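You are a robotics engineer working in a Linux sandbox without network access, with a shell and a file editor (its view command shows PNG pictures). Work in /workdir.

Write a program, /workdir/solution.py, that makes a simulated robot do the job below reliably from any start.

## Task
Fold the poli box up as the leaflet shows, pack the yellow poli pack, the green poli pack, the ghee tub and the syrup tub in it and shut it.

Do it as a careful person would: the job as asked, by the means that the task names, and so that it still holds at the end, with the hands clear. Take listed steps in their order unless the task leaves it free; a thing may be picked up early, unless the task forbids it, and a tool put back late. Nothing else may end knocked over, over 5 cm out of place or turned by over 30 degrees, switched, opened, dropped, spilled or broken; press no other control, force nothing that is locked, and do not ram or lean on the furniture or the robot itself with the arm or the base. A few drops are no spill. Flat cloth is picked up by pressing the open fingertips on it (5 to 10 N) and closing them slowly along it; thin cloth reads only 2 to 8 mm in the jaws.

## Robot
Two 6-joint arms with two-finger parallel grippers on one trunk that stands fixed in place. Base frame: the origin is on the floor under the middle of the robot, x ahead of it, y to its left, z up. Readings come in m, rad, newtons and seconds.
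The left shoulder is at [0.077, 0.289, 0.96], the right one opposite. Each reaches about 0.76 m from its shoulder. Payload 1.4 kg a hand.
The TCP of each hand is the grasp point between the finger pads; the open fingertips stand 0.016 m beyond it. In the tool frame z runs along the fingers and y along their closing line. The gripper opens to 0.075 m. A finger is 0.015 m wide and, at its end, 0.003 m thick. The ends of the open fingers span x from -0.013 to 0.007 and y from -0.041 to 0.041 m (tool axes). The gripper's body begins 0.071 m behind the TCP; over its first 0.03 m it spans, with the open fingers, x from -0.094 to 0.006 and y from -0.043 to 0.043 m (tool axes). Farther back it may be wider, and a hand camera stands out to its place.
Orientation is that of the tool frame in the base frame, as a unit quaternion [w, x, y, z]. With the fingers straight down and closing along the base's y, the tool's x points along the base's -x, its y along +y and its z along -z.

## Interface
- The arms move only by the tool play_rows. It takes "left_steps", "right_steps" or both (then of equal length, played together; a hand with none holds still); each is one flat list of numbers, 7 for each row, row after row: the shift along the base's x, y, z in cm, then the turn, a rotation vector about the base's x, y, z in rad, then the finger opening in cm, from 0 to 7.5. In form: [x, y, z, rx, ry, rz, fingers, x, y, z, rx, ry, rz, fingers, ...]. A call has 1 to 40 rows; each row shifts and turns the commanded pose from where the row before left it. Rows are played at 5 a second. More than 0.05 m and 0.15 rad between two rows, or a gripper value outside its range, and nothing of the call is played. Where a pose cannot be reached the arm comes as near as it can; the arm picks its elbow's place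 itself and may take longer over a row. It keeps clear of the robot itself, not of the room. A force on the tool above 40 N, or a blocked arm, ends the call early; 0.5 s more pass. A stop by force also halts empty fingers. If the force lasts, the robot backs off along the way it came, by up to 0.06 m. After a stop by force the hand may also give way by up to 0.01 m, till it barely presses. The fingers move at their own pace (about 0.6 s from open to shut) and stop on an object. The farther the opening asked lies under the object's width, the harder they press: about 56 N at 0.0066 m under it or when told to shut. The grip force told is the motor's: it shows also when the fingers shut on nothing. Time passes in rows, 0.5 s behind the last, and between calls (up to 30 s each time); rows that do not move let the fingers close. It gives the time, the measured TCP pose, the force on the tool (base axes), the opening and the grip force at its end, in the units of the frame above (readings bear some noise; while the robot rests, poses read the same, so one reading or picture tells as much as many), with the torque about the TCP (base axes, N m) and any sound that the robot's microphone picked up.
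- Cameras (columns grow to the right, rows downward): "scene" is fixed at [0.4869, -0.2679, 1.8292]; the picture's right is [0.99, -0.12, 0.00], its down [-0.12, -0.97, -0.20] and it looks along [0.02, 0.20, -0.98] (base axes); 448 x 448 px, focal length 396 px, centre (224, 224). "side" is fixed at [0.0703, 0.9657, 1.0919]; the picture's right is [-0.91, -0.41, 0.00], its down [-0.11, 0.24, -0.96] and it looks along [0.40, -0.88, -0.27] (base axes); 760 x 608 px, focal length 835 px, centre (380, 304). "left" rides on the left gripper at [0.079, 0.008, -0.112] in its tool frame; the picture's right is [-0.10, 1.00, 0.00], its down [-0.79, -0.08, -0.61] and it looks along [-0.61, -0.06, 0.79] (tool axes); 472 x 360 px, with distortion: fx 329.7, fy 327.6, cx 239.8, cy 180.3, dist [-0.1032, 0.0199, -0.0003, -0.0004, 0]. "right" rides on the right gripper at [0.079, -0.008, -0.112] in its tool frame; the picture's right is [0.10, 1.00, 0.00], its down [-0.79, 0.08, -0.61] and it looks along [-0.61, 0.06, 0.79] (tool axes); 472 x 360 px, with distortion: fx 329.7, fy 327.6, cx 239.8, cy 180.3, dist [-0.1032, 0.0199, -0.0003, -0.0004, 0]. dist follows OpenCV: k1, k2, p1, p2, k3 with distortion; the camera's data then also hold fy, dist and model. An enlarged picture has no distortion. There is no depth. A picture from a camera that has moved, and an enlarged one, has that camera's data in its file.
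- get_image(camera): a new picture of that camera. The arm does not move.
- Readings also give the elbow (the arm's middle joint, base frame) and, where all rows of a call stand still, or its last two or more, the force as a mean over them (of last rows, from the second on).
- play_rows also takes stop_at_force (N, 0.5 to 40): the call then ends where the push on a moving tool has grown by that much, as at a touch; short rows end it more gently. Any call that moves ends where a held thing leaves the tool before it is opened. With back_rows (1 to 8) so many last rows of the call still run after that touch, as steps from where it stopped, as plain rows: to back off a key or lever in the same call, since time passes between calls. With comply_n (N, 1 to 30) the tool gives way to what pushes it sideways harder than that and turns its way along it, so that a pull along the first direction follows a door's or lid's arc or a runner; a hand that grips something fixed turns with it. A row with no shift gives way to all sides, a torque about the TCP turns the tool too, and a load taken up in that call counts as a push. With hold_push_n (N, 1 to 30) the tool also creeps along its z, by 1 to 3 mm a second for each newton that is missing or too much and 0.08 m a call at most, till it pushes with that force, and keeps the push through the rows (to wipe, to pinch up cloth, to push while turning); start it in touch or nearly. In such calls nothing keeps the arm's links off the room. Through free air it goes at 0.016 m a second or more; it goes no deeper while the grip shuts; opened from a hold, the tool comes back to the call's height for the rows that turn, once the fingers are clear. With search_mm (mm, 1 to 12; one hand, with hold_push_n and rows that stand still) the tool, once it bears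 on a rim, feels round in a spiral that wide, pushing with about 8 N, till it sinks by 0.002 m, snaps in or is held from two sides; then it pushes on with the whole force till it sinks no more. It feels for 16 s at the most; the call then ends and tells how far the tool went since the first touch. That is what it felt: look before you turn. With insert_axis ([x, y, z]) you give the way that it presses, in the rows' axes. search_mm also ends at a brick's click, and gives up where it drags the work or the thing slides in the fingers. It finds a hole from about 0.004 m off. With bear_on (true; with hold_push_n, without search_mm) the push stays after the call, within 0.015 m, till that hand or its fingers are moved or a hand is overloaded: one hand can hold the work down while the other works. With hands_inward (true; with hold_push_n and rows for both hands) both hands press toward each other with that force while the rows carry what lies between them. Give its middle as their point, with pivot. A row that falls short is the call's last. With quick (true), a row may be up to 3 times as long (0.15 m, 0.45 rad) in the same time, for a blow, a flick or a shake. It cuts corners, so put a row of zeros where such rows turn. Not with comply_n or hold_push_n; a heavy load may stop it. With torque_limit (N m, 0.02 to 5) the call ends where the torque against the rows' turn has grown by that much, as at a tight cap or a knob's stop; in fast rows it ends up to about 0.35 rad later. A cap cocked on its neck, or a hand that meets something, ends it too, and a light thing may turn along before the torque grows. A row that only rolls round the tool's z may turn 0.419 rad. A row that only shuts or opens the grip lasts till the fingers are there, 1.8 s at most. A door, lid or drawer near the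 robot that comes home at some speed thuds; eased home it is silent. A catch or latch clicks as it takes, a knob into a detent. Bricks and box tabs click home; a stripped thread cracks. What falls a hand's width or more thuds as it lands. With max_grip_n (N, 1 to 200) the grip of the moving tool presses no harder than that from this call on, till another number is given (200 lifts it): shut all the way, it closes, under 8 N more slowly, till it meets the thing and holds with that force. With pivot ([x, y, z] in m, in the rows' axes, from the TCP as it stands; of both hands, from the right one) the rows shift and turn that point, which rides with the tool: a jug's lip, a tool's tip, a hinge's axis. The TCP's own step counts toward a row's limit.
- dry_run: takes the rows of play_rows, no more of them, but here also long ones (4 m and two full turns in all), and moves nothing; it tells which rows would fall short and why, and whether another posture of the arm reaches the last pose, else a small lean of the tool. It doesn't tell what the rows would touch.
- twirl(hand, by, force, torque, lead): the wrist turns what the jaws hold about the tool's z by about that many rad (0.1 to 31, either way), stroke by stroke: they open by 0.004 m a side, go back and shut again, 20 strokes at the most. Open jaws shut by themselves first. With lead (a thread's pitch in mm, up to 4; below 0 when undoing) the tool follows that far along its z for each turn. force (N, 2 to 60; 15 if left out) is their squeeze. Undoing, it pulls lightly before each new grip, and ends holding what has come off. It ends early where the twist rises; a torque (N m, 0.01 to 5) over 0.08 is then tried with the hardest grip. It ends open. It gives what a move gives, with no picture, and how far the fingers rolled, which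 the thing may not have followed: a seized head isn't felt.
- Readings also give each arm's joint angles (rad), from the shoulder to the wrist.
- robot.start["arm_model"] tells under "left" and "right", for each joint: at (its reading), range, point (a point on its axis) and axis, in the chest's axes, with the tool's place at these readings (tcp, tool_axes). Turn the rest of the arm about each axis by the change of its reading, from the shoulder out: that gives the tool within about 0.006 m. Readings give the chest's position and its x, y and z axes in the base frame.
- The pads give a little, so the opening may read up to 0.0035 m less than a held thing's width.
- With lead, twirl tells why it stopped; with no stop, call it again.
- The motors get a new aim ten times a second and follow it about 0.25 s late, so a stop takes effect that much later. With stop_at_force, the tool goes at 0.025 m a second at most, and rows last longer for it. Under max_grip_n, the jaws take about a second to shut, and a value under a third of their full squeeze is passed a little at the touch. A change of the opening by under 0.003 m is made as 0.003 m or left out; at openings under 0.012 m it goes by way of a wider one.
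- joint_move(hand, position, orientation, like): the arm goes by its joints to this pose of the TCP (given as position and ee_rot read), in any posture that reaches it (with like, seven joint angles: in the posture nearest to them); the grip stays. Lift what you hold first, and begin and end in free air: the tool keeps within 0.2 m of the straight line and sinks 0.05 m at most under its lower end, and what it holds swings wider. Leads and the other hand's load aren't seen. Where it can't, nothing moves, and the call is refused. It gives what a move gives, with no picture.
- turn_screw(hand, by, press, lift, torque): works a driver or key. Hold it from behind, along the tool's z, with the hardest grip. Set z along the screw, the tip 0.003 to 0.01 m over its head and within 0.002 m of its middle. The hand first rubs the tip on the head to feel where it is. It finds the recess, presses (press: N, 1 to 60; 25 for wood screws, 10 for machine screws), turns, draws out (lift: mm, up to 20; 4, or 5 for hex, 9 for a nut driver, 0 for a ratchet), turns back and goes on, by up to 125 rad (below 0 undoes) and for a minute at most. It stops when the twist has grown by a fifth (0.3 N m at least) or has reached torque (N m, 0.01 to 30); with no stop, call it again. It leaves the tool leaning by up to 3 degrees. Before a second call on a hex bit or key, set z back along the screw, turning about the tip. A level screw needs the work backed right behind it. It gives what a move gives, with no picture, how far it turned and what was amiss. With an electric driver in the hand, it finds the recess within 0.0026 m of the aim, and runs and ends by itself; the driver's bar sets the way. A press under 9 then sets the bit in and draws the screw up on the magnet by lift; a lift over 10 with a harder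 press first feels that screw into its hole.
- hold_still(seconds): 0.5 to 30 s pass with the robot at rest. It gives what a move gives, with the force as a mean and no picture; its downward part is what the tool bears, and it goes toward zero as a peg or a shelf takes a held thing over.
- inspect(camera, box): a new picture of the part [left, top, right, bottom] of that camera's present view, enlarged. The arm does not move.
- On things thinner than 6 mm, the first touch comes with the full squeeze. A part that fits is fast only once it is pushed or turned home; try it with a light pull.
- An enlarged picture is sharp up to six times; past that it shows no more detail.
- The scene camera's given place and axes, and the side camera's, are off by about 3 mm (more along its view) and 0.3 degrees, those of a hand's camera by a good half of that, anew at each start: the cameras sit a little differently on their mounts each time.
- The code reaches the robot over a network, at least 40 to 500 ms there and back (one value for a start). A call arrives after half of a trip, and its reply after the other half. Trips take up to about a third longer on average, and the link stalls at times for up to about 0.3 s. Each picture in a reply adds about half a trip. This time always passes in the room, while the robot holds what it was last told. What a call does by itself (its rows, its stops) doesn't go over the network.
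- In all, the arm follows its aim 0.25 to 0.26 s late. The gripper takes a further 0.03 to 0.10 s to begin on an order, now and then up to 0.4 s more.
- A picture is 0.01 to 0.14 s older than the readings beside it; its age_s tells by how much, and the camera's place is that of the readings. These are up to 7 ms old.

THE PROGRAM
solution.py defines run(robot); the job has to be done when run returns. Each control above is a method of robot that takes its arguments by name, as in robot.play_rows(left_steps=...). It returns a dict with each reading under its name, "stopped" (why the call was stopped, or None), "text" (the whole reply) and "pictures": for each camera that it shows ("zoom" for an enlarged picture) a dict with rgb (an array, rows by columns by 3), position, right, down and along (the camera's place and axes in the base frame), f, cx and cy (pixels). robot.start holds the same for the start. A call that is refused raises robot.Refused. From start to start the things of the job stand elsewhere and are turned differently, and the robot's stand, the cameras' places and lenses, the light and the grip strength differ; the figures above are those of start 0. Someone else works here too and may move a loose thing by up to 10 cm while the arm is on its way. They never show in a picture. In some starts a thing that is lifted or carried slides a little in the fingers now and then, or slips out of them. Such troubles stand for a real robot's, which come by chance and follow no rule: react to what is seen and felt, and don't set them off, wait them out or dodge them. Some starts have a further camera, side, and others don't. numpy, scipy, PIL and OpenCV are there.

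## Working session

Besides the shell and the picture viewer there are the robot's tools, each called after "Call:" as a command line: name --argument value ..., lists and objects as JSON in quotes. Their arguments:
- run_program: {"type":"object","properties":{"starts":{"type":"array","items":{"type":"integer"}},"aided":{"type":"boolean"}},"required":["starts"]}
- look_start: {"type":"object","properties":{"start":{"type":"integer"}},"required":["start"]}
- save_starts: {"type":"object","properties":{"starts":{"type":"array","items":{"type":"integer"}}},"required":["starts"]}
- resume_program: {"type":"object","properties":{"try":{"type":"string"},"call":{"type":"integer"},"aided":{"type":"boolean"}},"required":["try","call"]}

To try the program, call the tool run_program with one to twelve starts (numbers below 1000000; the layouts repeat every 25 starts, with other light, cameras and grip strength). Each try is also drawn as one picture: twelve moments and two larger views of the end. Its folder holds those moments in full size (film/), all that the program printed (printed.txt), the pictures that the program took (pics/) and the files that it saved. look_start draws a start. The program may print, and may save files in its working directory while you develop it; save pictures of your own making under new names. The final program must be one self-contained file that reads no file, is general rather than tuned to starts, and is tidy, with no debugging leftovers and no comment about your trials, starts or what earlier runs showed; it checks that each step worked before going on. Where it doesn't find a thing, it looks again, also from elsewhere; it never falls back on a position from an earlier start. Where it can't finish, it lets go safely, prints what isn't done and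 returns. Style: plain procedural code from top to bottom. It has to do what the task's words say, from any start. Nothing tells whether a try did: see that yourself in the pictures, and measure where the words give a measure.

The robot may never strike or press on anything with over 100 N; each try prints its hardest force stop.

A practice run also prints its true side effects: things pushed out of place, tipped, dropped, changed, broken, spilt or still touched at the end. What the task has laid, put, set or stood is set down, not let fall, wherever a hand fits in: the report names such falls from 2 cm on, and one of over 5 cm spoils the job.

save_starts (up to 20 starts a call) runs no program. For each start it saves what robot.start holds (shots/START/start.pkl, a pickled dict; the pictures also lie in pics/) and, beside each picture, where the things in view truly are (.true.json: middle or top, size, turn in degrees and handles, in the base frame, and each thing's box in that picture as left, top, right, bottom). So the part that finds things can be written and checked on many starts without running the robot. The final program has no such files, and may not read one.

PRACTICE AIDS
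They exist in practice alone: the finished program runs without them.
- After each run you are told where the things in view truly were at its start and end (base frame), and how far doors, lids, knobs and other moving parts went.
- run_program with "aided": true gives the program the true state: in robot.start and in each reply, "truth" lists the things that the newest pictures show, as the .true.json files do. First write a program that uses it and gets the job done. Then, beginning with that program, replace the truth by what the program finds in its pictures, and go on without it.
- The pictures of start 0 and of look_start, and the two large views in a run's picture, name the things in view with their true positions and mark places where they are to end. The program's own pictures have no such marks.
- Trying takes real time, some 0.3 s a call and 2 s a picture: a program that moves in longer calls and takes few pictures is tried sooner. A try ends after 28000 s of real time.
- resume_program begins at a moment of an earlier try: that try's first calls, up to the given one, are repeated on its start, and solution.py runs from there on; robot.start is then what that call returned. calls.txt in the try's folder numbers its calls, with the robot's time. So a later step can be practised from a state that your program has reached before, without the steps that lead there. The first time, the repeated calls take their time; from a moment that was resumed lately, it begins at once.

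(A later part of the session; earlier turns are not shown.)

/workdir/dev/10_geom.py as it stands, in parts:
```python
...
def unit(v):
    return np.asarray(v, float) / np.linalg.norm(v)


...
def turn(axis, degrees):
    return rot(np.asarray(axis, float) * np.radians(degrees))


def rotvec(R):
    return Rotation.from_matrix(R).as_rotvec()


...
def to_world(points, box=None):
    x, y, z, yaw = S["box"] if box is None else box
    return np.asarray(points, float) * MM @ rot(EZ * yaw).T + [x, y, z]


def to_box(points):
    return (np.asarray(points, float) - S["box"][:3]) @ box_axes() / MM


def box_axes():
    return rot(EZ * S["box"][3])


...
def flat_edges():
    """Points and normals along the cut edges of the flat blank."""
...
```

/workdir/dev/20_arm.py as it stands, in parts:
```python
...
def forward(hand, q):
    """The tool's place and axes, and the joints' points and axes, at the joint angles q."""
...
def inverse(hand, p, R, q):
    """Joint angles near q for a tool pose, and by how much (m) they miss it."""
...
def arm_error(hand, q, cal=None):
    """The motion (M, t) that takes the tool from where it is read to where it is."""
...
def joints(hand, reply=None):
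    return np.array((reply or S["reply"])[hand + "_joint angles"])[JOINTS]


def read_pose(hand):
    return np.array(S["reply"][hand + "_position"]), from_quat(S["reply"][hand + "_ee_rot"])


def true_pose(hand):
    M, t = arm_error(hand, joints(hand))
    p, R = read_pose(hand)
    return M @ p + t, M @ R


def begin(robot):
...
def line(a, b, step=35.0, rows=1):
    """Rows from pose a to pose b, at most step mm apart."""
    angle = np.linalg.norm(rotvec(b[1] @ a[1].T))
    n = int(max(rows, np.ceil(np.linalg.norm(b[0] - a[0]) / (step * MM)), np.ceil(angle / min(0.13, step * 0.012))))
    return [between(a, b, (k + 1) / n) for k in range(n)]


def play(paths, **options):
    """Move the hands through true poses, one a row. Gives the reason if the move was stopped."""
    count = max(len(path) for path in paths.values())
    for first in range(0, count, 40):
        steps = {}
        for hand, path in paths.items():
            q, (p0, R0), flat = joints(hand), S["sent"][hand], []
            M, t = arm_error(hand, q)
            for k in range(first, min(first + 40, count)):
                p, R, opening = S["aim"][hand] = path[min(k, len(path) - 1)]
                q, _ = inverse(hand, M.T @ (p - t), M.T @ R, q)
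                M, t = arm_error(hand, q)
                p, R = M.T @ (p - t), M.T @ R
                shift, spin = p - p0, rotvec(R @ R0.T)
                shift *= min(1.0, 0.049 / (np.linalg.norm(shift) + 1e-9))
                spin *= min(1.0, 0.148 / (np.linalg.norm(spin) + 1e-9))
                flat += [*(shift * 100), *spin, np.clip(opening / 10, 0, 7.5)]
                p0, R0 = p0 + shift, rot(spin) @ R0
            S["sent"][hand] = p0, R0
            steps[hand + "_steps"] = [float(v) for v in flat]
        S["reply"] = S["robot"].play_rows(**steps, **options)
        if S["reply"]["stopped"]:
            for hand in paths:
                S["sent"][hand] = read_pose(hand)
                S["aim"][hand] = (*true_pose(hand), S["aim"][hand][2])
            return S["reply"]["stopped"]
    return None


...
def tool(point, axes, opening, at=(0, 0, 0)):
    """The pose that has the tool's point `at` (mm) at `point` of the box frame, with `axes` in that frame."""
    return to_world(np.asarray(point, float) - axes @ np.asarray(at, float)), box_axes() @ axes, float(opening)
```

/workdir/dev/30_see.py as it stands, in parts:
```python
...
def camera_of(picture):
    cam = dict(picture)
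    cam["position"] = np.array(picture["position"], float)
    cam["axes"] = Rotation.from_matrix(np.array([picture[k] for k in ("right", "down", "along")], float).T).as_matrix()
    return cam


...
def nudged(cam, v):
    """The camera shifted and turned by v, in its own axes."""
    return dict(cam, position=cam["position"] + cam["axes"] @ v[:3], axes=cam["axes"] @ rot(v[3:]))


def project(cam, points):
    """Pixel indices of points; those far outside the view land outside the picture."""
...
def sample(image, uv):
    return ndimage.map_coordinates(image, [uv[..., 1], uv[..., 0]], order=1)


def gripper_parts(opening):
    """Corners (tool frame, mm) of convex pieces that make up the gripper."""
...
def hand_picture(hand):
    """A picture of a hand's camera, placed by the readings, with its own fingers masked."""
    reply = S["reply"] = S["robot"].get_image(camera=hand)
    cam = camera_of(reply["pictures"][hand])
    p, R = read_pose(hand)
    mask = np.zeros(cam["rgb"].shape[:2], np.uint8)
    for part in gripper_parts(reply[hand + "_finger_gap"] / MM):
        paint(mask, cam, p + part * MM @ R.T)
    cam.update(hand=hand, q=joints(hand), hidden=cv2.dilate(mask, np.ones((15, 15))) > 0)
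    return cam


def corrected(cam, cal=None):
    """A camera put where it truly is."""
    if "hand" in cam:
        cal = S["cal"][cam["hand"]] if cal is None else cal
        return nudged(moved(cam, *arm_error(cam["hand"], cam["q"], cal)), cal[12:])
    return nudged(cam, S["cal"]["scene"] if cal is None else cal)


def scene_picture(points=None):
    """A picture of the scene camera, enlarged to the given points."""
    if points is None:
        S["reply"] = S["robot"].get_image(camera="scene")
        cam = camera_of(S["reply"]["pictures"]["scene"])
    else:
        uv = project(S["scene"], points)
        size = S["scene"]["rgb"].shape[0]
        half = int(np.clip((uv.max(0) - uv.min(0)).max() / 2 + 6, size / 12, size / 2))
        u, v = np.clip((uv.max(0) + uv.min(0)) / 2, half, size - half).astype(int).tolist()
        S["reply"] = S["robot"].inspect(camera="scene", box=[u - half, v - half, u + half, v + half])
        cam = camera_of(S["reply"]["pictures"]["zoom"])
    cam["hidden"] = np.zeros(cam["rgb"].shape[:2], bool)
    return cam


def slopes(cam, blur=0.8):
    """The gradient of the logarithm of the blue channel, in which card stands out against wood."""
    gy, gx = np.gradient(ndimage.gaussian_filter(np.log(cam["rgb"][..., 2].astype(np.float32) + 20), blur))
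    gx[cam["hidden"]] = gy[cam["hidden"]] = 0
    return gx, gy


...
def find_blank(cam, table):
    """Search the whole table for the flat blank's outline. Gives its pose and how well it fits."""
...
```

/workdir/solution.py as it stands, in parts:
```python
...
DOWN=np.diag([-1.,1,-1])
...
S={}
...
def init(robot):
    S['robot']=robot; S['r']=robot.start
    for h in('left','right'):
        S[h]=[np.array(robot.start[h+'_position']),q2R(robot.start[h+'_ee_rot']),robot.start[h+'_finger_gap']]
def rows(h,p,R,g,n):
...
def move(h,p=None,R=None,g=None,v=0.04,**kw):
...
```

View /workdir/tmp/a.png

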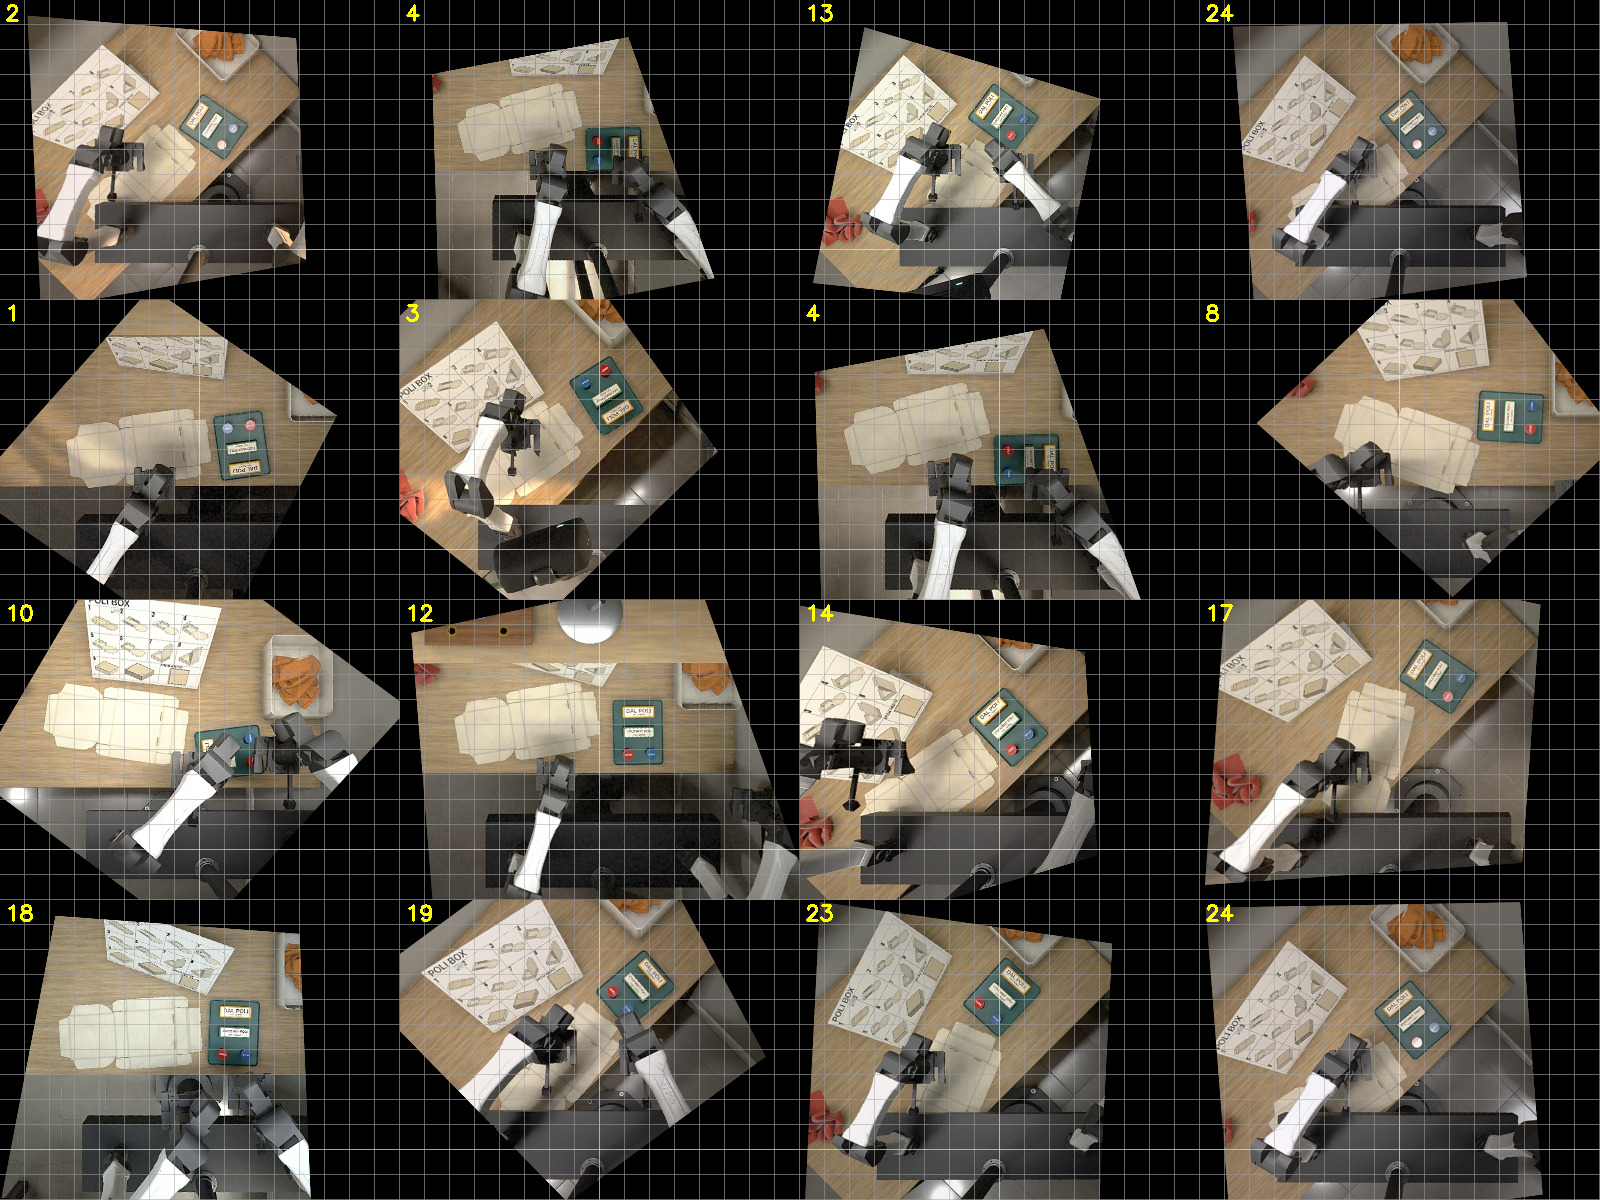

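```bash
cd /workdir
cat > dev/40_cal.py <<'E'

# ---------------------------------------------------------------- calibration on the flat blank

def edge_normals(cam, points, normals):
    """Pixels of edge points, and the unit normals of the edges in the picture."""
    uv = project(cam, points)
    out = project(cam, points + normals * MM) - uv
    tangent = project(cam, points + np.cross(normals, EZ) * MM) - uv
    across = np.c_[tangent[:, 1], -tangent[:, 0]]
    across *= np.sign((across * out).sum(1))[:, None] / (np.linalg.norm(across, axis=1)[:, None] + 1e-9)
    return uv, across


def fit_blank(cam, reach, doubt):
    """Turn and shift a camera till the flat blank's edges fall on those in its picture.

    Gives the camera, the information matrix of its pose and the number of edge points that were found.
    """
    points, normals = S["flat edges"]
    points, normals = to_world(points), normals @ box_axes().T
    d = (points - cam["position"]) @ cam["axes"]
    seen = (d[:, 2] > 0.03) & (np.linalg.norm(d, axis=1) < 1.5 * d[:, 2])
    points, normals = points[seen], normals[seen]
    gx, gy = slopes(cam)
    wide_x, wide_y = slopes(cam, 1.7)
    size = np.array(gx.shape[::-1])
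    uv, across = edge_normals(cam, points, normals)
    centre, span = np.array([cam["cx"], cam["cy"]]), np.arange(-reach, reach + 1, 2)
    shifts = np.stack(np.meshgrid(span, span), -1).reshape(-1, 2)
    best = (-1e9, 0.0, (0, 0))
    for roll in np.radians(np.arange(-(reach // 6), reach // 6 + 1)) * ("hand" in cam):
        px = np.round((uv - centre) @ rot(EZ * roll)[:2, :2].T + centre + shifts[:, None]).astype(int)
        inside = ((px >= 0) & (px < size)).all(-1)
        px[~inside] = 0
        fall = -(wide_x[px[..., 1], px[..., 0]] * across[:, 0] + wide_y[px[..., 1], px[..., 0]] * across[:, 1])
        score = (np.clip(fall, -0.02, 0.04) * inside).sum(1)
        best = max(best, (score.max(), roll, tuple(shifts[score.argmax()])))
    v = np.array([0, 0, 0, best[2][1] / cam["f"], -best[2][0] / cam["f"], -best[1]])
    prior = np.diag(np.asarray(doubt) ** -2.0)
    for width in (8, 6, 4, 3, 2, 2):
        uv, across = edge_normals(nudged(cam, v), points, normals)
        offsets = np.arange(-width, width + 0.1, 0.25)
        probe = uv[:, None] + offsets[:, None] * across[:, None]
        fall = -(sample(gx, probe) * across[:, :1] + sample(gy, probe) * across[:, 1:])
        peak = fall.argmax(1)
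        found = (fall.max(1) > 0.025) & (peak > 0) & (peak < len(offsets) - 1)
        J = np.stack([((project(nudged(cam, v + e * 1e-4), points) - uv) * across).sum(1) / 1e-4 for e in np.eye(6)], 1)
        step = np.zeros(6)
        for _ in range(5):
            weight = found / (1 + ((offsets[peak] - J @ step) / (width / 4)) ** 2)
            information = J.T @ (J * weight[:, None])
            step = np.linalg.solve(information + prior, J.T @ (weight * offsets[peak]) - prior @ v)
        v += step
    return nudged(cam, v), information, int((weight > 0.4).sum())


def in_box_frame(cam, box):
    R = rot(EZ * box[3])
    return R.T @ (cam["position"] - box[:3]), R.T @ cam["axes"]


def sight_blank(cam, reach):
    """Measure where a camera stands to the blank, and keep that for the calibration."""
    fitted, information, count = fit_blank(corrected(cam), reach, [0.01] * 3 + [0.06] * 3)
    if count < 50:
        return False
    slack = np.diag(np.array([0.0005] * 3 + [0.0018] * 3) ** 2) * ("hand" in cam)
    spread = np.linalg.inv(information + np.eye(6) * 1e-3) + slack
    bare = {k: cam[k] for k in ("position", "axes", "hand", "q") if k in cam}
    S["sights"].append((bare, in_box_frame(fitted, S["box"]), np.linalg.cholesky(np.linalg.inv(spread)).T))
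    return True


def solve_calibration():
    """The errors of the arms and cameras and the blank's pose that explain all sights best."""
    slots = {"left": np.arange(18), "right": np.arange(18, 36), "scene": np.arange(36, 42)}
    guess = np.r_[ARM_GUESS, ARM_GUESS, np.zeros(6), S["box"][:2], TABLE, S["box"][3]]
    doubt = np.r_[ARM_DOUBT, ARM_DOUBT, 0.003, 0.003, 0.006, [0.005] * 3, 0.1, 0.1, 0.002, 0.5]
    x = np.r_[S["cal"]["left"], S["cal"]["right"], S["cal"]["scene"], S["box"]]

    def miss(x, cam, seen, scale):
        p, R = in_box_frame(corrected(cam, x[slots[cam.get("hand", "scene")]]), x[42:])
        return scale @ np.r_[seen[1].T @ (p - seen[0]), rotvec(seen[1].T @ R)]

    for _ in range(3):
        A, b = np.diag(doubt ** -2.0), (guess - x) / doubt ** 2
        for sight in S["sights"]:
            r, J = miss(x, *sight), np.zeros((6, len(x)))
            for k in np.r_[slots[sight[0].get("hand", "scene")], 42:46]:
                J[:, k] = (miss(x + np.eye(len(x))[k] * 1e-5, *sight) - r) / 1e-5
            weight = 1 / (1 + r @ r / 60)
            A, b = A + weight * J.T @ J, b - weight * J.T @ r
        x = x + np.linalg.solve(A, b)
    S["cal"].update({name: x[index] for name, index in slots.items()})
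    S["box"] = x[42:]
    return [float(np.linalg.norm(miss(x, *sight))) for sight in S["sights"]]


TABLE = 0.74
CAMERA = np.array([79.0, 0.0, -112.0])


def heading(hand, p):
    return np.degrees(np.arctan2(p[1] - S["arms"][hand]["point"][0][1], p[0] - S["arms"][hand]["point"][0][0]))


def posture(hand, p):
    """Joint angles from which to start a search for a pose at p."""
    return np.array([np.radians(heading(hand, p)) * S["arms"][hand]["axis"][0][2], 0.6, 1.6, 0.9, np.pi / 2, 0.0])


def park(hand):
    """Lift the hand and put it out of the way."""
    p, R, opening = S["aim"][hand]
    home = np.array([0.27, 0.40 if hand == "left" else -0.40, 1.05])
    up = np.array([max(p[0], 0.27), p[1], max(p[2], 1.0)])
    move(hand, (up, R, opening), (home, turn(EZ, heading(hand, home)) @ DOWN, opening))


def calibrate(hand, count):
    """Look at the blank from poses that differ in all joints."""
    rng, poses = np.random.default_rng(0), []
    for _ in range(1500):
        target = to_world([rng.uniform(-90, 90), rng.uniform(-130, 60), 0])
        R = (turn(EZ, heading(hand, target)) @ turn(EY, rng.uniform(-50, 15)) @ turn(EX, rng.uniform(-35, 35))
             @ turn(EZ, rng.uniform(-90, 90)) @ DOWN)
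        look = R @ unit([-0.4, 0, 0.9])
        eye = target - look * rng.uniform(0.21, 0.30)
        p = eye - R @ CAMERA * MM
        if look[2] > -0.7 or eye[0] < 0.23 or p[0] < 0.25 or p[2] < TABLE + 0.085:
            continue
        q, miss = inverse(hand, p, R, posture(hand, p))
        if miss < 0.001 and abs(q[5]) < 1.7 and abs(q[3]) < 1.4 and q[2] > 0.45:
            poses.append((q, p, R))
        if len(poses) == 50:
            break
    chosen = poses[:1]
    while len(chosen) < min(count, len(poses)):
        chosen.append(max(poses, key=lambda a: min(np.linalg.norm((a[0] - b[0]) * [2, 2, 1, 2, 2, 1]) for b in chosen)))
    for k, (q, p, R) in enumerate(sorted(chosen, key=lambda a: a[0][5])):
        move(hand, (p, R, 75.0))
        if sight_blank(hand_picture(hand), 36 if k < 2 else 18):
            misses = solve_calibration()
            print(hand, np.round(misses, 1))

E
cat > dev/90_dbg.py <<'E'

import pickle, time
np.set_printoptions(precision=1, suppress=True, linewidth=200)
class Counter:
    def __init__(s, r, n=0): s.r = r; s.n = n; s.start = r.start; s.Refused = r.Refused
    def __getattr__(s, k):
        def f(**kw):
            s.n += 1
            return getattr(s.r, k)(**kw)
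        return f
def save(tag):
    print('SAVED', tag, 'call', S['robot'].n)
    pickle.dump(({k: v for k, v in S.items() if k != 'robot'}, S['robot'].n), open(f'state_{tag}.pkl', 'wb'))
def load(robot, path):
    d, n = pickle.load(open(path, 'rb')); S.update(d); S['robot'] = Counter(robot, n)
SHORT = lambda n: ''.join(w[0] for w in n.split()[2:]).upper()
def angles(tag='', cam='scene'):
    if cam == 'scene': scene_picture(to_world([[-150, -200, 0], [150, -200, 0], [-150, 200, 0], [150, 200, 0]])); r = S['reply']
    elif cam == 'side': r = side()
    else: r = S['robot'].get_image(camera=cam)
    T = r.get('truth', [])
    b = [t for t in T if t['name'] == 'poli box']
    print(tag, '#%d' % S['robot'].n, ' '.join(f"{SHORT(t['name'])}={t['now']:.0f}" for t in T if 'now' in t and abs(t['now']) > .6), [(to_box(t['centre']).round(), round(t['yaw'] - np.degrees(S['box'][3]), 1), t['tilt']) for t in b])
def side(at=(0, 0, 40), size=0.3):
    c = camera_of(S['side']); P = to_world(at); u = project(c, P); s = size / 2 * c['f'] / ((P - c['position']) @ c['axes'][:, 2])
    H, W = c['rgb'].shape[:2]; s = min(s, H / 2 - 1); u = np.clip(u, s, [W - s, H - s])
    return S['robot'].inspect(camera='side', box=[int(u[0] - s), int(u[1] - s), int(u[0] + s), int(u[1] + s)])
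def show(h, tag=''):
    p, R = true_pose(h); a = S['aim'][h]; B = box_axes()
    print(tag, h[0], 'tip', to_box(p + R[:, 2] * TIP * MM), 'lag', (p - a[0]) @ B / MM, 'rot', np.degrees(rotvec(R @ a[1].T)) @ B, 'F', np.array(S['reply'][h + '_wrist_force']) @ B, 'gap %.1f' % (S['reply'][h + '_finger_gap'] / MM), S['reply']['stopped'] or '', [l for l in S['reply']['text'].split('\n') if 'sound' in l or 'click' in l or 'short' in l] or '')
def setup(robot):
    begin(Counter(robot)); S['side'] = robot.start['pictures'].get('side')
    S['flat edges'] = flat_edges(); S['sights'] = []; S['cal']['scene'] = np.zeros(6)
    for h in HANDS: park(h)
    S['scene'] = scene_picture()
    S['box'], score = find_blank(S['scene'], TABLE)
    sight_blank(scene_picture(to_world([[-150, -210, 0], [150, -210, 0], [-150, 370, 0], [150, 370, 0]])), 12)
    solve_calibration()
    for h in HANDS:
        calibrate(h, 6); park(h)
    print(S['box'] * [1000, 1000, 1000, 57.296], score)
    for h in HANDS: c = S['cal'][h]; print(h, np.degrees(c[:12]), c[12:15] * 1000)
    save('cal')
E
cat > dev/build.sh <<'E'
#!/bin/bash
# usage: dev/build.sh  (experiment on stdin)
cd /workdir; cat dev/[1-9]?_*.py > solution.py; cat >> solution.py; python3 -m py_compile solution.py
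E
chmod +x dev/build.sh; dev/build.sh <<'E'
def run(robot):
    setup(robot)
E
```

```text
(no output)
```

Call:
run_program --starts '[0]' --aided true

```text
start 0: the program crashed; ended at 10 s after 4 calls; force stops 0; side effects: none; picture: runs/007_start0/film.png
truly, at the start (base frame, m): poli box middle [0.373, 0.09, 0.741], turned 49.0 degrees; poli pack middle [0.678, -0.099, 0.757], turned -55.0 degrees; poli box inside top [0.372, 0.091, 0.743], turned 49.0 degrees; poli pack middle [0.612, -0.145, 0.757], turned -55.0 degrees; ghee tub middle [0.516, -0.156, 0.759], turned -55.0 degrees; syrup tub middle [0.568, -0.23, 0.759], turned -55.0 degrees; poli box back wall middle [0.282, 0.17, 0.741], turned to -0.0 degrees (shut 90.0, open 0.0); poli box left side middle [0.297, 0.003, 0.741], turned to 0.0 degrees (shut 90.0, open 0.0); poli box left back ear middle [0.207, 0.082, 0.741], turned to 0.0 degrees (shut 90.0, open 0.0); poli box right side middle [0.449, 0.178, 0.741], turned to 0.0 degrees (shut 90.0, open 0.0); poli box right back ear middle [0.358, 0.256, 0.741], turned to 0.0 degrees (shut 90.0, open 0.0); poli box front wall middle [0.464, 0.011, 0.741], turned to -0.0 degrees (shut 90.0, open 0.0); poli box left front ear middle [0.39, -0.077, 0.741], turned to -0.0 degrees (shut 90.0, open 0.0); poli box lid middle [0.195, 0.245, 0.741], turned to 0.0 degrees (shut 90.0, open 0.0); poli box wall top middle [0.485, -0.007, 0.741], turned to -0.0 degrees (shut 90.0, open 0.0); poli box left lid wing middle [0.123, 0.168, 0.741], turned to 0.0 degrees (shut 90.0, open 0.0)
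truly, at the end (base frame, m): poli box middle [0.373, 0.09, 0.741], turned 49.0 degrees; poli pack middle [0.678, -0.099, 0.757], turned -55.0 degrees; poli box inside top [0.372, 0.091, 0.743], turned 49.0 degrees; poli pack middle [0.612, -0.145, 0.757], turned -55.0 degrees; ghee tub middle [0.516, -0.156, 0.759], turned -55.0 degrees; syrup tub middle [0.568, -0.23, 0.759], turned -55.0 degrees; poli box right lid wing middle [0.262, 0.327, 0.741], turned to 0.0 degrees (shut 90.0, open 0.0); poli box right back ear middle [0.358, 0.256, 0.741], turned to 0.0 degrees (shut 90.0, open 0.0); poli box lid middle [0.195, 0.245, 0.741], turned to 0.0 degrees (shut 90.0, open 0.0); poli box back wall middle [0.282, 0.17, 0.741], turned to -0.0 degrees (shut 90.0, open 0.0); poli box lid flap middle [0.111, 0.318, 0.741], turned to 0.0 degrees (shut 90.0, open 0.0); poli box right side middle [0.449, 0.178, 0.741], turned to 0.0 degrees (shut 90.0, open 0.0); poli box left lid wing middle [0.123, 0.168, 0.741], turned to 0.0 degrees (shut 90.0, open 0.0); poli box left back ear middle [0.207, 0.082, 0.741], turned to 0.0 degrees (shut 90.0, open 0.0); poli box left front ear middle [0.39, -0.077, 0.741], turned to -0.0 degrees (shut 90.0, open 0.0); box leaflet middle [0.642, 0.335, 0.873], turned -29.0 degrees
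truly, parts that move: poli box back wall turns from 90 (shut) to 0 (open) degrees: -0 at the start, -0 to -0 on the way, -0 at the end; poli box left side turns from 90 (shut) to 0 (open) degrees: 0 at the start, 0 to 0 on the way, 0 at the end; poli box left back ear turns from 90 (shut) to 0 (open) degrees: 0 at the start, 0 to 0 on the way, 0 at the end; poli box right side turns from 90 (shut) to 0 (open) degrees: 0 at the start, 0 to 0 on the way, 0 at the end; poli box right back ear turns from 90 (shut) to 0 (open) degrees: 0 at the start, 0 to 0 on the way, 0 at the end; poli box front wall turns from 90 (shut) to 0 (open) degrees: -0 at the start, -0 to -0 on the way, -0 at the end; poli box left front ear turns from 90 (shut) to 0 (open) degrees: -0 at the start, -0 to -0 on the way, -0 at the end; poli box lid turns from 90 (shut) to 0 (open) degrees: 0 at the start, 0 to 0 on the way, 0 at the end
Traceback (most recent call last):
  File "solution.py", line 596, in run
    setup(robot)
    ~~~~~^^^^^^^
  File "solution.py", line 591, in setup
    calibrate(h, 6); park(h)
    ~~~~~~~~~^^^^^^
  File "solution.py", line 547, in calibrate
    move(hand, (p, R, 75.0))
    ~~~~^^^^^^^^^^^^^^^^^^^^
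  File "solution.py", line 264, in move
    return play({hand: path}, **options)
  File "solution.py", line 236, in play
    q, (p0, R0), flat = joints(hand), S["sent"][hand], []
                        ~~~~~~^^^^^^
  File "solution.py", line 185, in joints
    return np.array((reply or S["reply"])[hand + "_joint angles"])[JOINTS]
                    ~~~~~~~~~~~~~~~~~~~~~^^^^^^^^^^^^^^^^^^^^^^^^
KeyError: 'left_joint angles'
```

```bash
cd /workdir; python3 - <<'E'
import re
s=open('dev/30_see.py').read()
s=s.replace('''        S["reply"] = S["robot"].get_image(camera="scene")
        cam = camera_of(S["reply"]["pictures"]["scene"])''','''        cam = camera_of(S["robot"].get_image(camera="scene")["pictures"]["scene"])''')
s=s.replace('''        S["reply"] = S["robot"].inspect(camera="scene", box=[u - half, v - half, u + half, v + half])
        cam = camera_of(S["reply"]["pictures"]["zoom"])''','''        reply = S["robot"].inspect(camera="scene", box=[u - half, v - half, u + half, v + half])
        cam = camera_of(reply["pictures"]["zoom"])''')
s=s.replace('''    reply = S["reply"] = S["robot"].get_image(camera=hand)
    cam = camera_of(reply["pictures"][hand])''','''    cam = camera_of(S["robot"].get_image(camera=hand)["pictures"][hand])''').replace('gripper_parts(reply[','gripper_parts(S["reply"][')
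open('dev/30_see.py','w').write(s)
s=open('dev/90_dbg.py').read()
s=s.replace("            return getattr(s.r, k)(**kw)","            s.last = getattr(s.r, k)(**kw)\n            return s.last").replace("; r = S['reply']\n","; r = S['robot'].last\n")
open('dev/90_dbg.py','w').write(s)
E
dev/build.sh <<'E'
def run(robot):
    setup(robot)
E
```

```text
(no output)
```

Call:
run_program --starts '[0]' --aided true

```text
start 0: the program ran to its end; ended at 62 s after 30 calls; force stops 0; side effects: none; picture: runs/008_start0/film.png
truly, at the start (base frame, m): poli box middle [0.373, 0.09, 0.741], turned 49.0 degrees; poli pack middle [0.678, -0.099, 0.757], turned -55.0 degrees; poli box inside top [0.372, 0.091, 0.743], turned 49.0 degrees; poli pack middle [0.612, -0.145, 0.757], turned -55.0 degrees; ghee tub middle [0.516, -0.156, 0.759], turned -55.0 degrees; syrup tub middle [0.568, -0.23, 0.759], turned -55.0 degrees; poli box back wall middle [0.282, 0.17, 0.741], turned to -0.0 degrees (shut 90.0, open 0.0); poli box left side middle [0.297, 0.003, 0.741], turned to 0.0 degrees (shut 90.0, open 0.0); poli box left back ear middle [0.207, 0.082, 0.741], turned to 0.0 degrees (shut 90.0, open 0.0); poli box right side middle [0.449, 0.178, 0.741], turned to 0.0 degrees (shut 90.0, open 0.0); poli box right back ear middle [0.358, 0.256, 0.741], turned to 0.0 degrees (shut 90.0, open 0.0); poli box front wall middle [0.464, 0.011, 0.741], turned to -0.0 degrees (shut 90.0, open 0.0); poli box left front ear middle [0.39, -0.077, 0.741], turned to -0.0 degrees (shut 90.0, open 0.0); poli box lid middle [0.195, 0.245, 0.741], turned to 0.0 degrees (shut 90.0, open 0.0); poli box wall top middle [0.485, -0.007, 0.741], turned to -0.0 degrees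 (shut 90.0, open 0.0); poli box left lid wing middle [0.123, 0.168, 0.741], turned to 0.0 degrees (shut 90.0, open 0.0)
truly, at the end (base frame, m): poli box middle [0.373, 0.09, 0.741], turned 49.0 degrees; poli pack middle [0.678, -0.099, 0.757], turned -55.0 degrees; poli box inside top [0.372, 0.091, 0.743], turned 49.0 degrees; poli pack middle [0.612, -0.145, 0.757], turned -55.0 degrees; ghee tub middle [0.516, -0.156, 0.759], turned -55.0 degrees; syrup tub middle [0.568, -0.23, 0.759], turned -55.0 degrees; poli box right lid wing middle [0.262, 0.327, 0.741], turned to 0.0 degrees (shut 90.0, open 0.0); poli box right back ear middle [0.358, 0.256, 0.741], turned to 0.0 degrees (shut 90.0, open 0.0); poli box lid middle [0.195, 0.245, 0.741], turned to 0.0 degrees (shut 90.0, open 0.0); poli box back wall middle [0.282, 0.17, 0.741], turned to -0.0 degrees (shut 90.0, open 0.0); poli box lid flap middle [0.111, 0.318, 0.741], turned to 0.0 degrees (shut 90.0, open 0.0); poli box right side middle [0.449, 0.178, 0.741], turned to 0.0 degrees (shut 90.0, open 0.0); poli box left lid wing middle [0.123, 0.168, 0.741], turned to 0.0 degrees (shut 90.0, open 0.0); poli box left back ear middle [0.207, 0.082, 0.741], turned to 0.0 degrees (shut 90.0, open 0.0); box leaflet middle [0.642, 0.335, 0.873], turned -29.0 degrees; red napkin middle [0.187, 0.652, 0.755], its own corners [[0.184, 0.608, 0.741], [0.102, 0.61, 0.747], [0.122, 0.673, 0.743], [0.32, 0.649, 0.741]], 33% lying open
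truly, parts that move: poli box back wall turns from 90 (shut) to 0 (open) degrees: -0 at the start, -0 to -0 on the way, -0 at the end; poli box left side turns from 90 (shut) to 0 (open) degrees: 0 at the start, 0 to 0 on the way, 0 at the end; poli box left back ear turns from 90 (shut) to 0 (open) degrees: 0 at the start, 0 to 0 on the way, 0 at the end; poli box right side turns from 90 (shut) to 0 (open) degrees: 0 at the start, 0 to 0 on the way, 0 at the end; poli box right back ear turns from 90 (shut) to 0 (open) degrees: 0 at the start, 0 to 0 on the way, 0 at the end; poli box front wall turns from 90 (shut) to 0 (open) degrees: -0 at the start, -0 to -0 on the way, -0 at the end; poli box left front ear turns from 90 (shut) to 0 (open) degrees: -0 at the start, -0 to -0 on the way, -0 at the end; poli box lid turns from 90 (shut) to 0 (open) degrees: 0 at the start, 0 to 0 on the way, 0 at the end
left [0.1 0.3]
left [0.4 1.  1. ]
left [0.2 1.4 2.  1.2]
left [0.2 1.1 2.3 1.4 2.2]
left [0.3 1.  2.5 1.8 2.3 1. ]
left [0.2 1.1 2.9 1.9 2.3 1.5 1.6]
right [1.2 1.3 2.7 1.9 2.7 1.3 2.1 3.5]
right [ 0.8  1.2  2.7  1.8  2.6  1.3  2.   5.9 16.3]
right [ 0.5  1.2  2.7  1.8  2.5  1.4  1.9 12.7  8.6  6.7]
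right [ 0.5  1.1  2.8  1.9  2.4  1.4  1.7 26.9  1.4  2.   2.8]
right [ 0.5  1.1  2.9  1.9  2.4  1.4  1.7 28.6  1.2  2.1  1.9  0.7]
right [ 0.5  1.1  2.9  1.9  2.4  1.4  1.6 28.5  1.1  2.2  2.4  1.1  2.4]
[373.3  88.9 739.9  48.6] 0.62917507
left [ 0.6 -0.8 -0.3 -0.5  1.6  2.2  0.   0.1  0.1  0.6  0.5 -0. ] [-1.2  0.7  0.2]
right [-0.5 -0.5 -0.4  0.7  0.3  3.6  0.   0.1  0.2  0.   0.4  0. ] [-0.4 -1.8  0.1]
SAVED cal call 30
```

```bash
cd /workdir; dev/build.sh <<'E'
def run(robot):
    load(robot,'/workdir/runs/008_start0/state_cal.pkl')
    A=turn(EZ,10)@turn(EY,-25)@DOWN
    T=(0,0,16)
    move('right',tool((-40,-50,80),A,0,T),tool((-40,-50,10),A,0,T)); show('right')
    for z in (5,2,-1,-4,-7):
        move('right',tool((-40,-50,z),A,0,T),step=5); show('right',z)
    B=turn(EY,20)@DOWN; E=(6,0,16)
    move('left',tool((150,30,80),B,0,E),tool((150,30,10),B,0,E)); show('left')
    for x,z in ((150,3),(150,0),(144,0),(140,0),(137,0)):
        move('left',tool((x,30,z),B,0,E),step=5); show('left',(x,z))
    side((140,30,10),0.12)
    def arc(a,r=45): return tool((91.5+r*np.cos(np.radians(a)),30,r*np.sin(np.radians(a))),B,0,E)
    move('left',*[arc(a) for a in range(5,31,5)]); show('left','arc'); angles('30','side')
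    move('left',tool((150,30,22),B,0,E)); angles('rel')
    for a in (60,90):
        move('left',tool((150,30,5),B,0,E),*[arc(b,35) for b in range(10,a+1,10)],step=10); show('left','arc'); angles(a,'side')
        move('left',tool((160,30,30),B,0,E)); angles('rel','side')
    for x in (80,68):
        move('left',tool((x,30,30),turn(EY,0)@DOWN,0,E),step=10); show('left'); angles(x,'side')
        move('left',tool((160,30,30),B,0,E)); angles('rel','side')
    robot.hold_still(seconds=20); angles('later','side')
E
```

```text
(no output)
```

Call:
resume_program --try "008_start0" --call 30 --aided true

```text
start 0: the program ran to its end; ended at 134 s after 35 calls; force stops 0; side effects: none; picture: runs/009_start0/film.png
truly, at the start (base frame, m): poli box middle [0.373, 0.09, 0.741], turned 49.0 degrees; poli pack middle [0.678, -0.099, 0.757], turned -55.0 degrees; poli box inside top [0.372, 0.091, 0.743], turned 49.0 degrees; poli pack middle [0.612, -0.145, 0.757], turned -55.0 degrees; ghee tub middle [0.516, -0.156, 0.759], turned -55.0 degrees; syrup tub middle [0.568, -0.23, 0.759], turned -55.0 degrees; poli box back wall middle [0.282, 0.17, 0.741], turned to -0.0 degrees (shut 90.0, open 0.0); poli box left side middle [0.297, 0.003, 0.741], turned to 0.0 degrees (shut 90.0, open 0.0); poli box left back ear middle [0.207, 0.082, 0.741], turned to 0.0 degrees (shut 90.0, open 0.0); poli box right side middle [0.449, 0.178, 0.741], turned to 0.0 degrees (shut 90.0, open 0.0); poli box right back ear middle [0.358, 0.256, 0.741], turned to 0.0 degrees (shut 90.0, open 0.0); poli box front wall middle [0.464, 0.011, 0.741], turned to -0.0 degrees (shut 90.0, open 0.0); poli box left front ear middle [0.39, -0.077, 0.741], turned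 to -0.0 degrees (shut 90.0, open 0.0); poli box lid middle [0.195, 0.245, 0.741], turned to 0.0 degrees (shut 90.0, open 0.0); poli box wall top middle [0.485, -0.007, 0.741], turned to -0.0 degrees (shut 90.0, open 0.0); poli box left lid wing middle [0.123, 0.168, 0.741], turned to 0.0 degrees (shut 90.0, open 0.0)
truly, at the end (base frame, m): poli box middle [0.339, 0.069, 0.742], turned 45.0 degrees; poli pack middle [0.678, -0.099, 0.757], turned -55.0 degrees; poli box inside top [0.338, 0.07, 0.743], turned 45.0 degrees; poli pack middle [0.612, -0.145, 0.757], turned -55.0 degrees; ghee tub middle [0.516, -0.156, 0.759], turned -55.0 degrees; syrup tub middle [0.568, -0.23, 0.759], turned -55.0 degrees; poli box right side middle [0.421, 0.151, 0.742], turned to -0.1 degrees (shut 90.0, open 0.0); poli box right front ear middle [0.507, 0.064, 0.742], turned to 0.2 degrees (shut 90.0, open 0.0); poli box left front ear middle [0.344, -0.099, 0.742], turned to 0.0 degrees (shut 90.0, open 0.0); poli box left side middle [0.257, -0.013, 0.742], turned to 0.0 degrees (shut 90.0, open 0.0); poli box front wall middle [0.425, -0.016, 0.742], turned to 0.0 degrees (shut 90.0, open 0.0); poli box wall top middle [0.444, -0.036, 0.742], turned to 0.0 degrees (shut 90.0, open 0.0); poli box right back ear middle [0.336, 0.236, 0.742], turned to 0.1 degrees (shut 90.0, open 0.0); poli box inner wall middle [0.463, -0.055, 0.742], turned to 0.0 degrees (shut 90.0, open 0.0); poli box left back ear middle [0.172, 0.072, 0.742], turned to 0.0 degrees (shut 90.0, open 0.0); box leaflet middle [0.642, 0.335, 0.873], turned -29.0 degrees
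truly, parts that move: poli box back wall turns from 90 (shut) to 0 (open) degrees: -0 at the start, -0 to -0 on the way, -0 at the end; poli box left side turns from 90 (shut) to 0 (open) degrees: 0 at the start, 0 to 0 on the way, 0 at the end; poli box left back ear turns from 90 (shut) to 0 (open) degrees: 0 at the start, 0 to 0 on the way, 0 at the end; poli box right side turns from 90 (shut) to 0 (open) degrees: 0 at the start, -0.1 to 0 on the way, -0.1 at the end; poli box right back ear turns from 90 (shut) to 0 (open) degrees: 0 at the start, 0 to 0.1 on the way, 0.1 at the end; poli box front wall turns from 90 (shut) to 0 (open) degrees: -0 at the start, -0 to -0 on the way, 0 at the end; poli box left front ear turns from 90 (shut) to 0 (open) degrees: -0 at the start, -0 to -0 on the way, 0 at the end; poli box lid turns from 90 (shut) to 0 (open) degrees: 0 at the start, 0 to 0 on the way, 0 at the end
d out of reach, approached as far as the arm can: row 12 (row 12: joint 6 at its end (1 is at the shoulder); short by 0.031 m and 0.105 rad)']
5 r tip [-106.9  -45.2  109.7] lag [-70.5   7.2 102.3] rot [-64.2 -10.3  89.7] F [-0.9  0.3  0.9] gap 0.0  
2 r tip [-106.5  -45.   106.8] lag [-70.2   7.4 102.4] rot [-64.2 -10.4  89.9] F [-1.1 -0.6  1.6] gap 0.0  
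-1 r tip [-106.9  -45.1  104.2] lag [-70.6   7.3 102.8] rot [-64.2 -10.4  89.9] F [-2.5  0.7  2. ] gap 0.0  
-4 r tip [-106.6  -45.1  100.7] lag [-70.3   7.4 102.4] rot [-64.2 -10.3  89.9] F [ 0.5 -0.5  1.7] gap 0.0  
-7 r tip [-107.2  -45.1   98.1] lag [-70.9   7.3 102.7] rot [-64.3 -10.3  89.8] F [0.4 0.9 0.2] gap 0.0  
 l tip [124.5 -23.5   4.1] lag [-32.  -54.1  -3.6] rot [-0.5 -3.1 -8.7] F [ 6.4 -8.1  0.3] gap 0.0  
(150, 3) l tip [124.2 -23.2   3.3] lag [-32.3 -53.9   2.6] rot [-0.4 -3.  -8.8] F [-1.2  0.9  4.3] gap 0.0  
(150, 0) l tip [124.3 -23.4   2.9] lag [-32.2 -54.    5.2] rot [-0.5 -2.9 -8.7] F [-1.4  4.9  5.3] gap 0.0  
(144, 0) l tip [123.7 -24.    3.5] lag [-26.8 -54.5   5.8] rot [-0.8 -3.3 -8.5] F [ 5.6 -4.5  5.6] gap 0.0  
(140, 0) l tip [123.2 -24.    3.4] lag [-23.4 -54.4   5.8] rot [-1.1 -3.7 -8.2] F [ 5.6 -1.8  6.3] gap 0.0  
(137, 0) l tip [121.1 -24.8   3.2] lag [-22.5 -55.2   5.6] rot [-1.2 -3.7 -8. ] F [ 8.4 -5.6  4.7] gap 0.0  
arc l tip [104.5 -20.7   4.4] lag [-32.4 -51.6 -15.8] rot [ 0.2 -2.9 -8.7] F [-2.2  3.8  0.9] gap 0.0  
30 #45  [(array([-10.,   4.,   2.]), np.float64(-0.6), 0)]
rel #47  [(array([-10.,   4.,   2.]), np.float64(-0.6), 0)]
arc l tip [ 82.6 -19.6  12.5] lag [-32.8 -50.5 -15.5] rot [ 0.4 -2.8 -8.7] F [-2.   2.7 -0.2] gap 0.0  
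60 #49  [(array([-24.,   8.,   2.]), np.float64(-2.6), 0)]
rel #51  [(array([-24.,   8.,   2.]), np.float64(-2.6), 0)]
arc l tip [ 65.5 -19.2  17.2] lag [-32.5 -50.1 -15.5] rot [ 0.4 -2.8 -8.8] F [ 4.3 -5.4 -2.1] gap 0.0  
90 #53  [(array([-38.,  13.,   2.]), np.float64(-3.6), 0)]
rel #55  [(array([-38.,  13.,   2.]), np.float64(-3.6), 0)]
 l tip [ 53.  -21.3  16. ] lag [-33.8 -52.1 -14.1] rot [ 3.1 -2.5 -8.3] F [ 3.7 -7.2 -2.6] gap 0.0  
80 #57  [(array([-38.,  13.,   2.]), np.float64(-3.6), 0)]
rel #59  [(array([-38.,  13.,   2.]), np.float64(-3.6), 0)]
 l tip [ 39.9 -20.5  15.6] lag [-34.8 -51.4 -14.5] rot [ 3.4 -2.2 -8.2] F [-0.7  0.9  0.3] gap 0.0  
68 #61  [(array([-38.,  13.,   2.]), np.float64(-3.6), 0)]
rel #63  [(array([-38.,  13.,   2.]), np.float64(-3.6), 0)]
later #64  [(array([-38.,  13.,   2.]), np.float64(-3.6), 0)]
```

```bash
cd /workdir; head -3 runs/009_start0/printed.txt | cut -c1-900; python3 - <<'E'
import pickle,numpy as np
d,n=pickle.load(open('runs/008_start0/state_cal.pkl','rb'))
print(d['reply']['text']); print(d['sent'])
E
cat runs/008_start0/calls.txt | tr '\n' ';'
```

```text
 r tip [-109.3  -46.2  113.6] lag [-73.    6.2 101.3] rot [-64.  -10.   89.8] F [-1.8 -0.5 -2.4] gap 10.9  ['right hand out of reach, approached as far as the arm can: row 12 (row 12: joint 6 at its end (1 is at the shoulder); short by 0.031 m and 0.105 rad)']
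5 r tip [-106.9  -45.2  109.7] lag [-70.5   7.2 102.3] rot [-64.2 -10.3  89.7] F [-0.9  0.3  0.9] gap 0.0  
2 r tip [-106.5  -45.   106.8] lag [-70.2   7.4 102.4] rot [-64.2 -10.4  89.9] F [-1.1 -0.6  1.6] gap 0.0  
t: 62.3
left_position: [0.287, 0.3374, 1.0366]
left_ee_rot: [0.016, -0.133, 0.991, 0.019]
left_wrist_force: [-0.5, -0.3, -0.6]
left_moment: [0.0, -0.05, 0.0]
left_finger_gap: 0.0751
left_finger_force: 0.0
left_joint angles: [-0.157, -0.002, 0.0, 1.595, 1.515, 1.607, 0.11]
left_elbow: [0.079, 0.303, 1.2241]
right_position: [0.2411, -0.3611, 1.0401]
right_ee_rot: [-0.027, 0.782, -0.596, 0.18]
right_wrist_force: [0.6, 2.6, 2.8]
right_moment: [0.01, 0.0, -0.07]
right_finger_gap: 0.0751
right_finger_force: 0.0
right_joint angles: [0.075, -0.653, 0.0, 2.119, 1.365, 1.766, -1.794]
right_elbow: [-0.0802, -0.3101, 1.1698]
right joints allow a turn about the tool's z of: [4.363, -0.175]
chest position: [-0.0001, 0.0001, 0.9601]
chest axes: [[1.0, 0.0, 0.0], [0.0, 1.0, 0.0], [0.0, 0.0, 1.0]]
{'left': (array([0.27042162, 0.39910134, 1.04973232]), array([[-0.91707099, -0.39870999,  0.00333935],
       [-0.39865617,  0.91672843, -0.0261196 ],
       [ 0.00735287, -0.02528478, -0.99965325]])), 'right': (array([ 0.27472674, -0.4028779 ,  1.05098005]), array([[-0.93141875,  0.36345261,  0.01900802],
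       [ 0.36341069,  0.93161137, -0.00573737],
       [-0.01979335,  0.00156383, -0.99980287]]))}
1 2.8 s play_rows;2 5.0 s play_rows;3 5.5 s get_image;4 8.9 s inspect;5 14.1 s play_rows;6 14.5 s get_image;7 17.3 s play_rows;8 17.7 s get_image;9 20.2 s play_rows;10 20.6 s get_image;11 22.8 s play_rows;12 23.4 s get_image;13 26.7 s play_rows;14 27.1 s get_image;15 30.5 s play_rows;16 31.0 s get_image;17 35.5 s play_rows;18 41.1 s play_rows;19 41.6 s get_image;20 44.5 s play_rows;21 45.0 s get_image;22 48.2 s play_rows;23 48.7 s get_image;24 51.3 s play_rows;25 51.8 s get_image;26 53.5 s play_rows;27 54.0 s get_image;28 56.5 s play_rows;29 57.0 s get_image;30 62.3 s play_rows;
```

```bash
cd /workdir
python3 - <<'E'
s=open('dev/20_arm.py').read()
s=s.replace('''        if S["reply"]["stopped"]:
            for hand in paths:
                S["sent"][hand] = read_pose(hand)
                S["aim"][hand] = (*true_pose(hand), S["aim"][hand][2])
            return S["reply"]["stopped"]
    return None
''','''        text = S["reply"]["text"]
        short = [hand for hand in paths if S["reply"]["stopped"] or hand + " hand out of reach" in text]
        for hand in short:
            S["sent"][hand] = read_pose(hand)
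            S["aim"][hand] = (*true_pose(hand), S["aim"][hand][2])
        if short:
            print("short:", text.splitlines()[-1])
            return S["reply"]["stopped"] or "out of reach"
    return None
''')
s+='''
def heading(hand, p):
    foot = S["arms"][hand]["point"][0]
    return np.degrees(np.arctan2(p[1] - foot[1], p[0] - foot[0]))


def posture(hand, p):
    """Joint angles from which to start a search for a pose at p."""
    return np.array([np.radians(heading(hand, p)) * S["arms"][hand]["axis"][0][2], 0.6, 1.6, 0.9, np.pi / 2, 0.0])


def joints_for(hand, pose, q=None):
    """Joint angles for a true pose, and the room (rad) that they leave to their ends; below 0 if out of reach."""
    p, R = pose[:2]
    if q is None:
        q, _ = inverse(hand, p, R, posture(hand, p))
        if _ > 0.001:
            q, _ = inverse(hand, p, R, np.r_[posture(hand, p)[:5], -np.sign(q[5]) * 1.5])
    M, t = arm_error(hand, q)
    q, miss = inverse(hand, M.T @ (p - t), M.T @ R, q)
    limits = S["arms"][hand]["range"]
    room = np.minimum(q - limits[:, 0], limits[:, 1] - q) - [0, 0, 0.15, 0, 0, 0]
    return q, room.min() if miss < 0.001 else -0.1 - 5 * miss


def pose_at(hand, q, opening):
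    p, R, _, _ = forward(hand, q)
    M, t = arm_error(hand, q)
    return M @ p + t, M @ R, opening


def swing(hand, q0, q1, opening):
    """Rows that turn the joints evenly from q0 to q1."""
    way = np.linalg.norm(forward(hand, q0)[0] - forward(hand, q1)[0])
    n = int(np.ceil(max(way / 0.03, np.abs(q1 - q0).sum() / 0.16, np.abs(q1 - q0).max() / 0.1, 1)))
    return [pose_at(hand, q0 + (q1 - q0) * (k + 1) / n, opening) for k in range(n)]


def raised(pose, height):
    return pose[0] + EZ * max(0.0, TABLE + height * MM - pose[0][2]), pose[1], pose[2]


def travel(hand, pose, height=110, **options):
    """Go up, across by the joints, and down to a pose."""
    start = S["aim"][hand]
    q0, _ = joints_for(hand, raised(start, height), joints(hand))
    q1, room = joints_for(hand, pose)
    q2, _ = joints_for(hand, raised(pose, height), q1)
    if room < 0:
        print("unreachable", hand, q1, room)
    path = line(start, pose_at(hand, q0, start[2])) + swing(hand, q0, q2, pose[2])
    return play({hand: path + line(path[-1], pose, 25)}, **options)


def park(hand):
    """Lift the hand and put it out of the way."""
    travel(hand, pose_at(hand, np.array([-0.35, 0.1, 1.55, 1.3, np.pi / 2, 0.0]), S["aim"][hand][2]), 160)

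'''
open('dev/20_arm.py','w').write(s)
s=open('dev/40_cal.py').read()
a=s.index('def heading'); b=s.index('def calibrate')
s=s[:a]+s[b:]
s=s.replace('move(hand, (p, R, 75.0))','travel(hand, (p, R, 75.0), 130 if k == 0 else 0)').replace('''            misses = solve_calibration()
            print(hand, np.round(misses, 1))''','''            misses = solve_calibration()
    print(hand, np.round(misses, 1))''')
open('dev/40_cal.py','w').write(s)
E
cat > tmp/e1.py <<'E'
def run(robot):
    setup(robot)
    A=turn(EZ,10)@turn(EY,-25)@DOWN
    T=(0,0,16)
    travel('right',tool((-40,-50,10),A,0,T)); show('right')
    for z in (5,2,-1,-4,-7):
        move('right',tool((-40,-50,z),A,0,T),step=5); show('right',z)
    B=turn(EY,20)@DOWN; E=(6,0,16)
    travel('left',tool((150,30,10),B,0,E)); show('left')
    save('pre')
    for x,z in ((150,3),(150,0),(144,0),(140,0),(137,0)):
        move('left',tool((x,30,z),B,0,E),step=5); show('left',(x,z))
    side((140,30,10),0.12)
    def arc(a,r=45): return tool((91.5+r*np.cos(np.radians(a)),30,r*np.sin(np.radians(a))),B,0,E)
    move('left',*[arc(a) for a in range(5,31,5)]); show('left','arc'); angles('30','side')
    move('left',tool((150,30,22),B,0,E)); angles('rel')
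    for a in (60,90):
        move('left',tool((150,30,5),B,0,E),*[arc(b,35) for b in range(10,a+1,10)],step=10); show('left','arc'); angles(a,'side')
        move('left',tool((160,30,30),B,0,E)); angles('rel','side')
    for x in (80,68):
        move('left',tool((x,30,30),turn(EY,0)@DOWN,0,E),step=10); show('left'); angles(x,'side')
        move('left',tool((160,30,30),B,0,E)); angles('rel','side')
    robot.hold_still(seconds=20); angles('later','side')
E
dev/build.sh < tmp/e1.py
```

```text
(no output)
```

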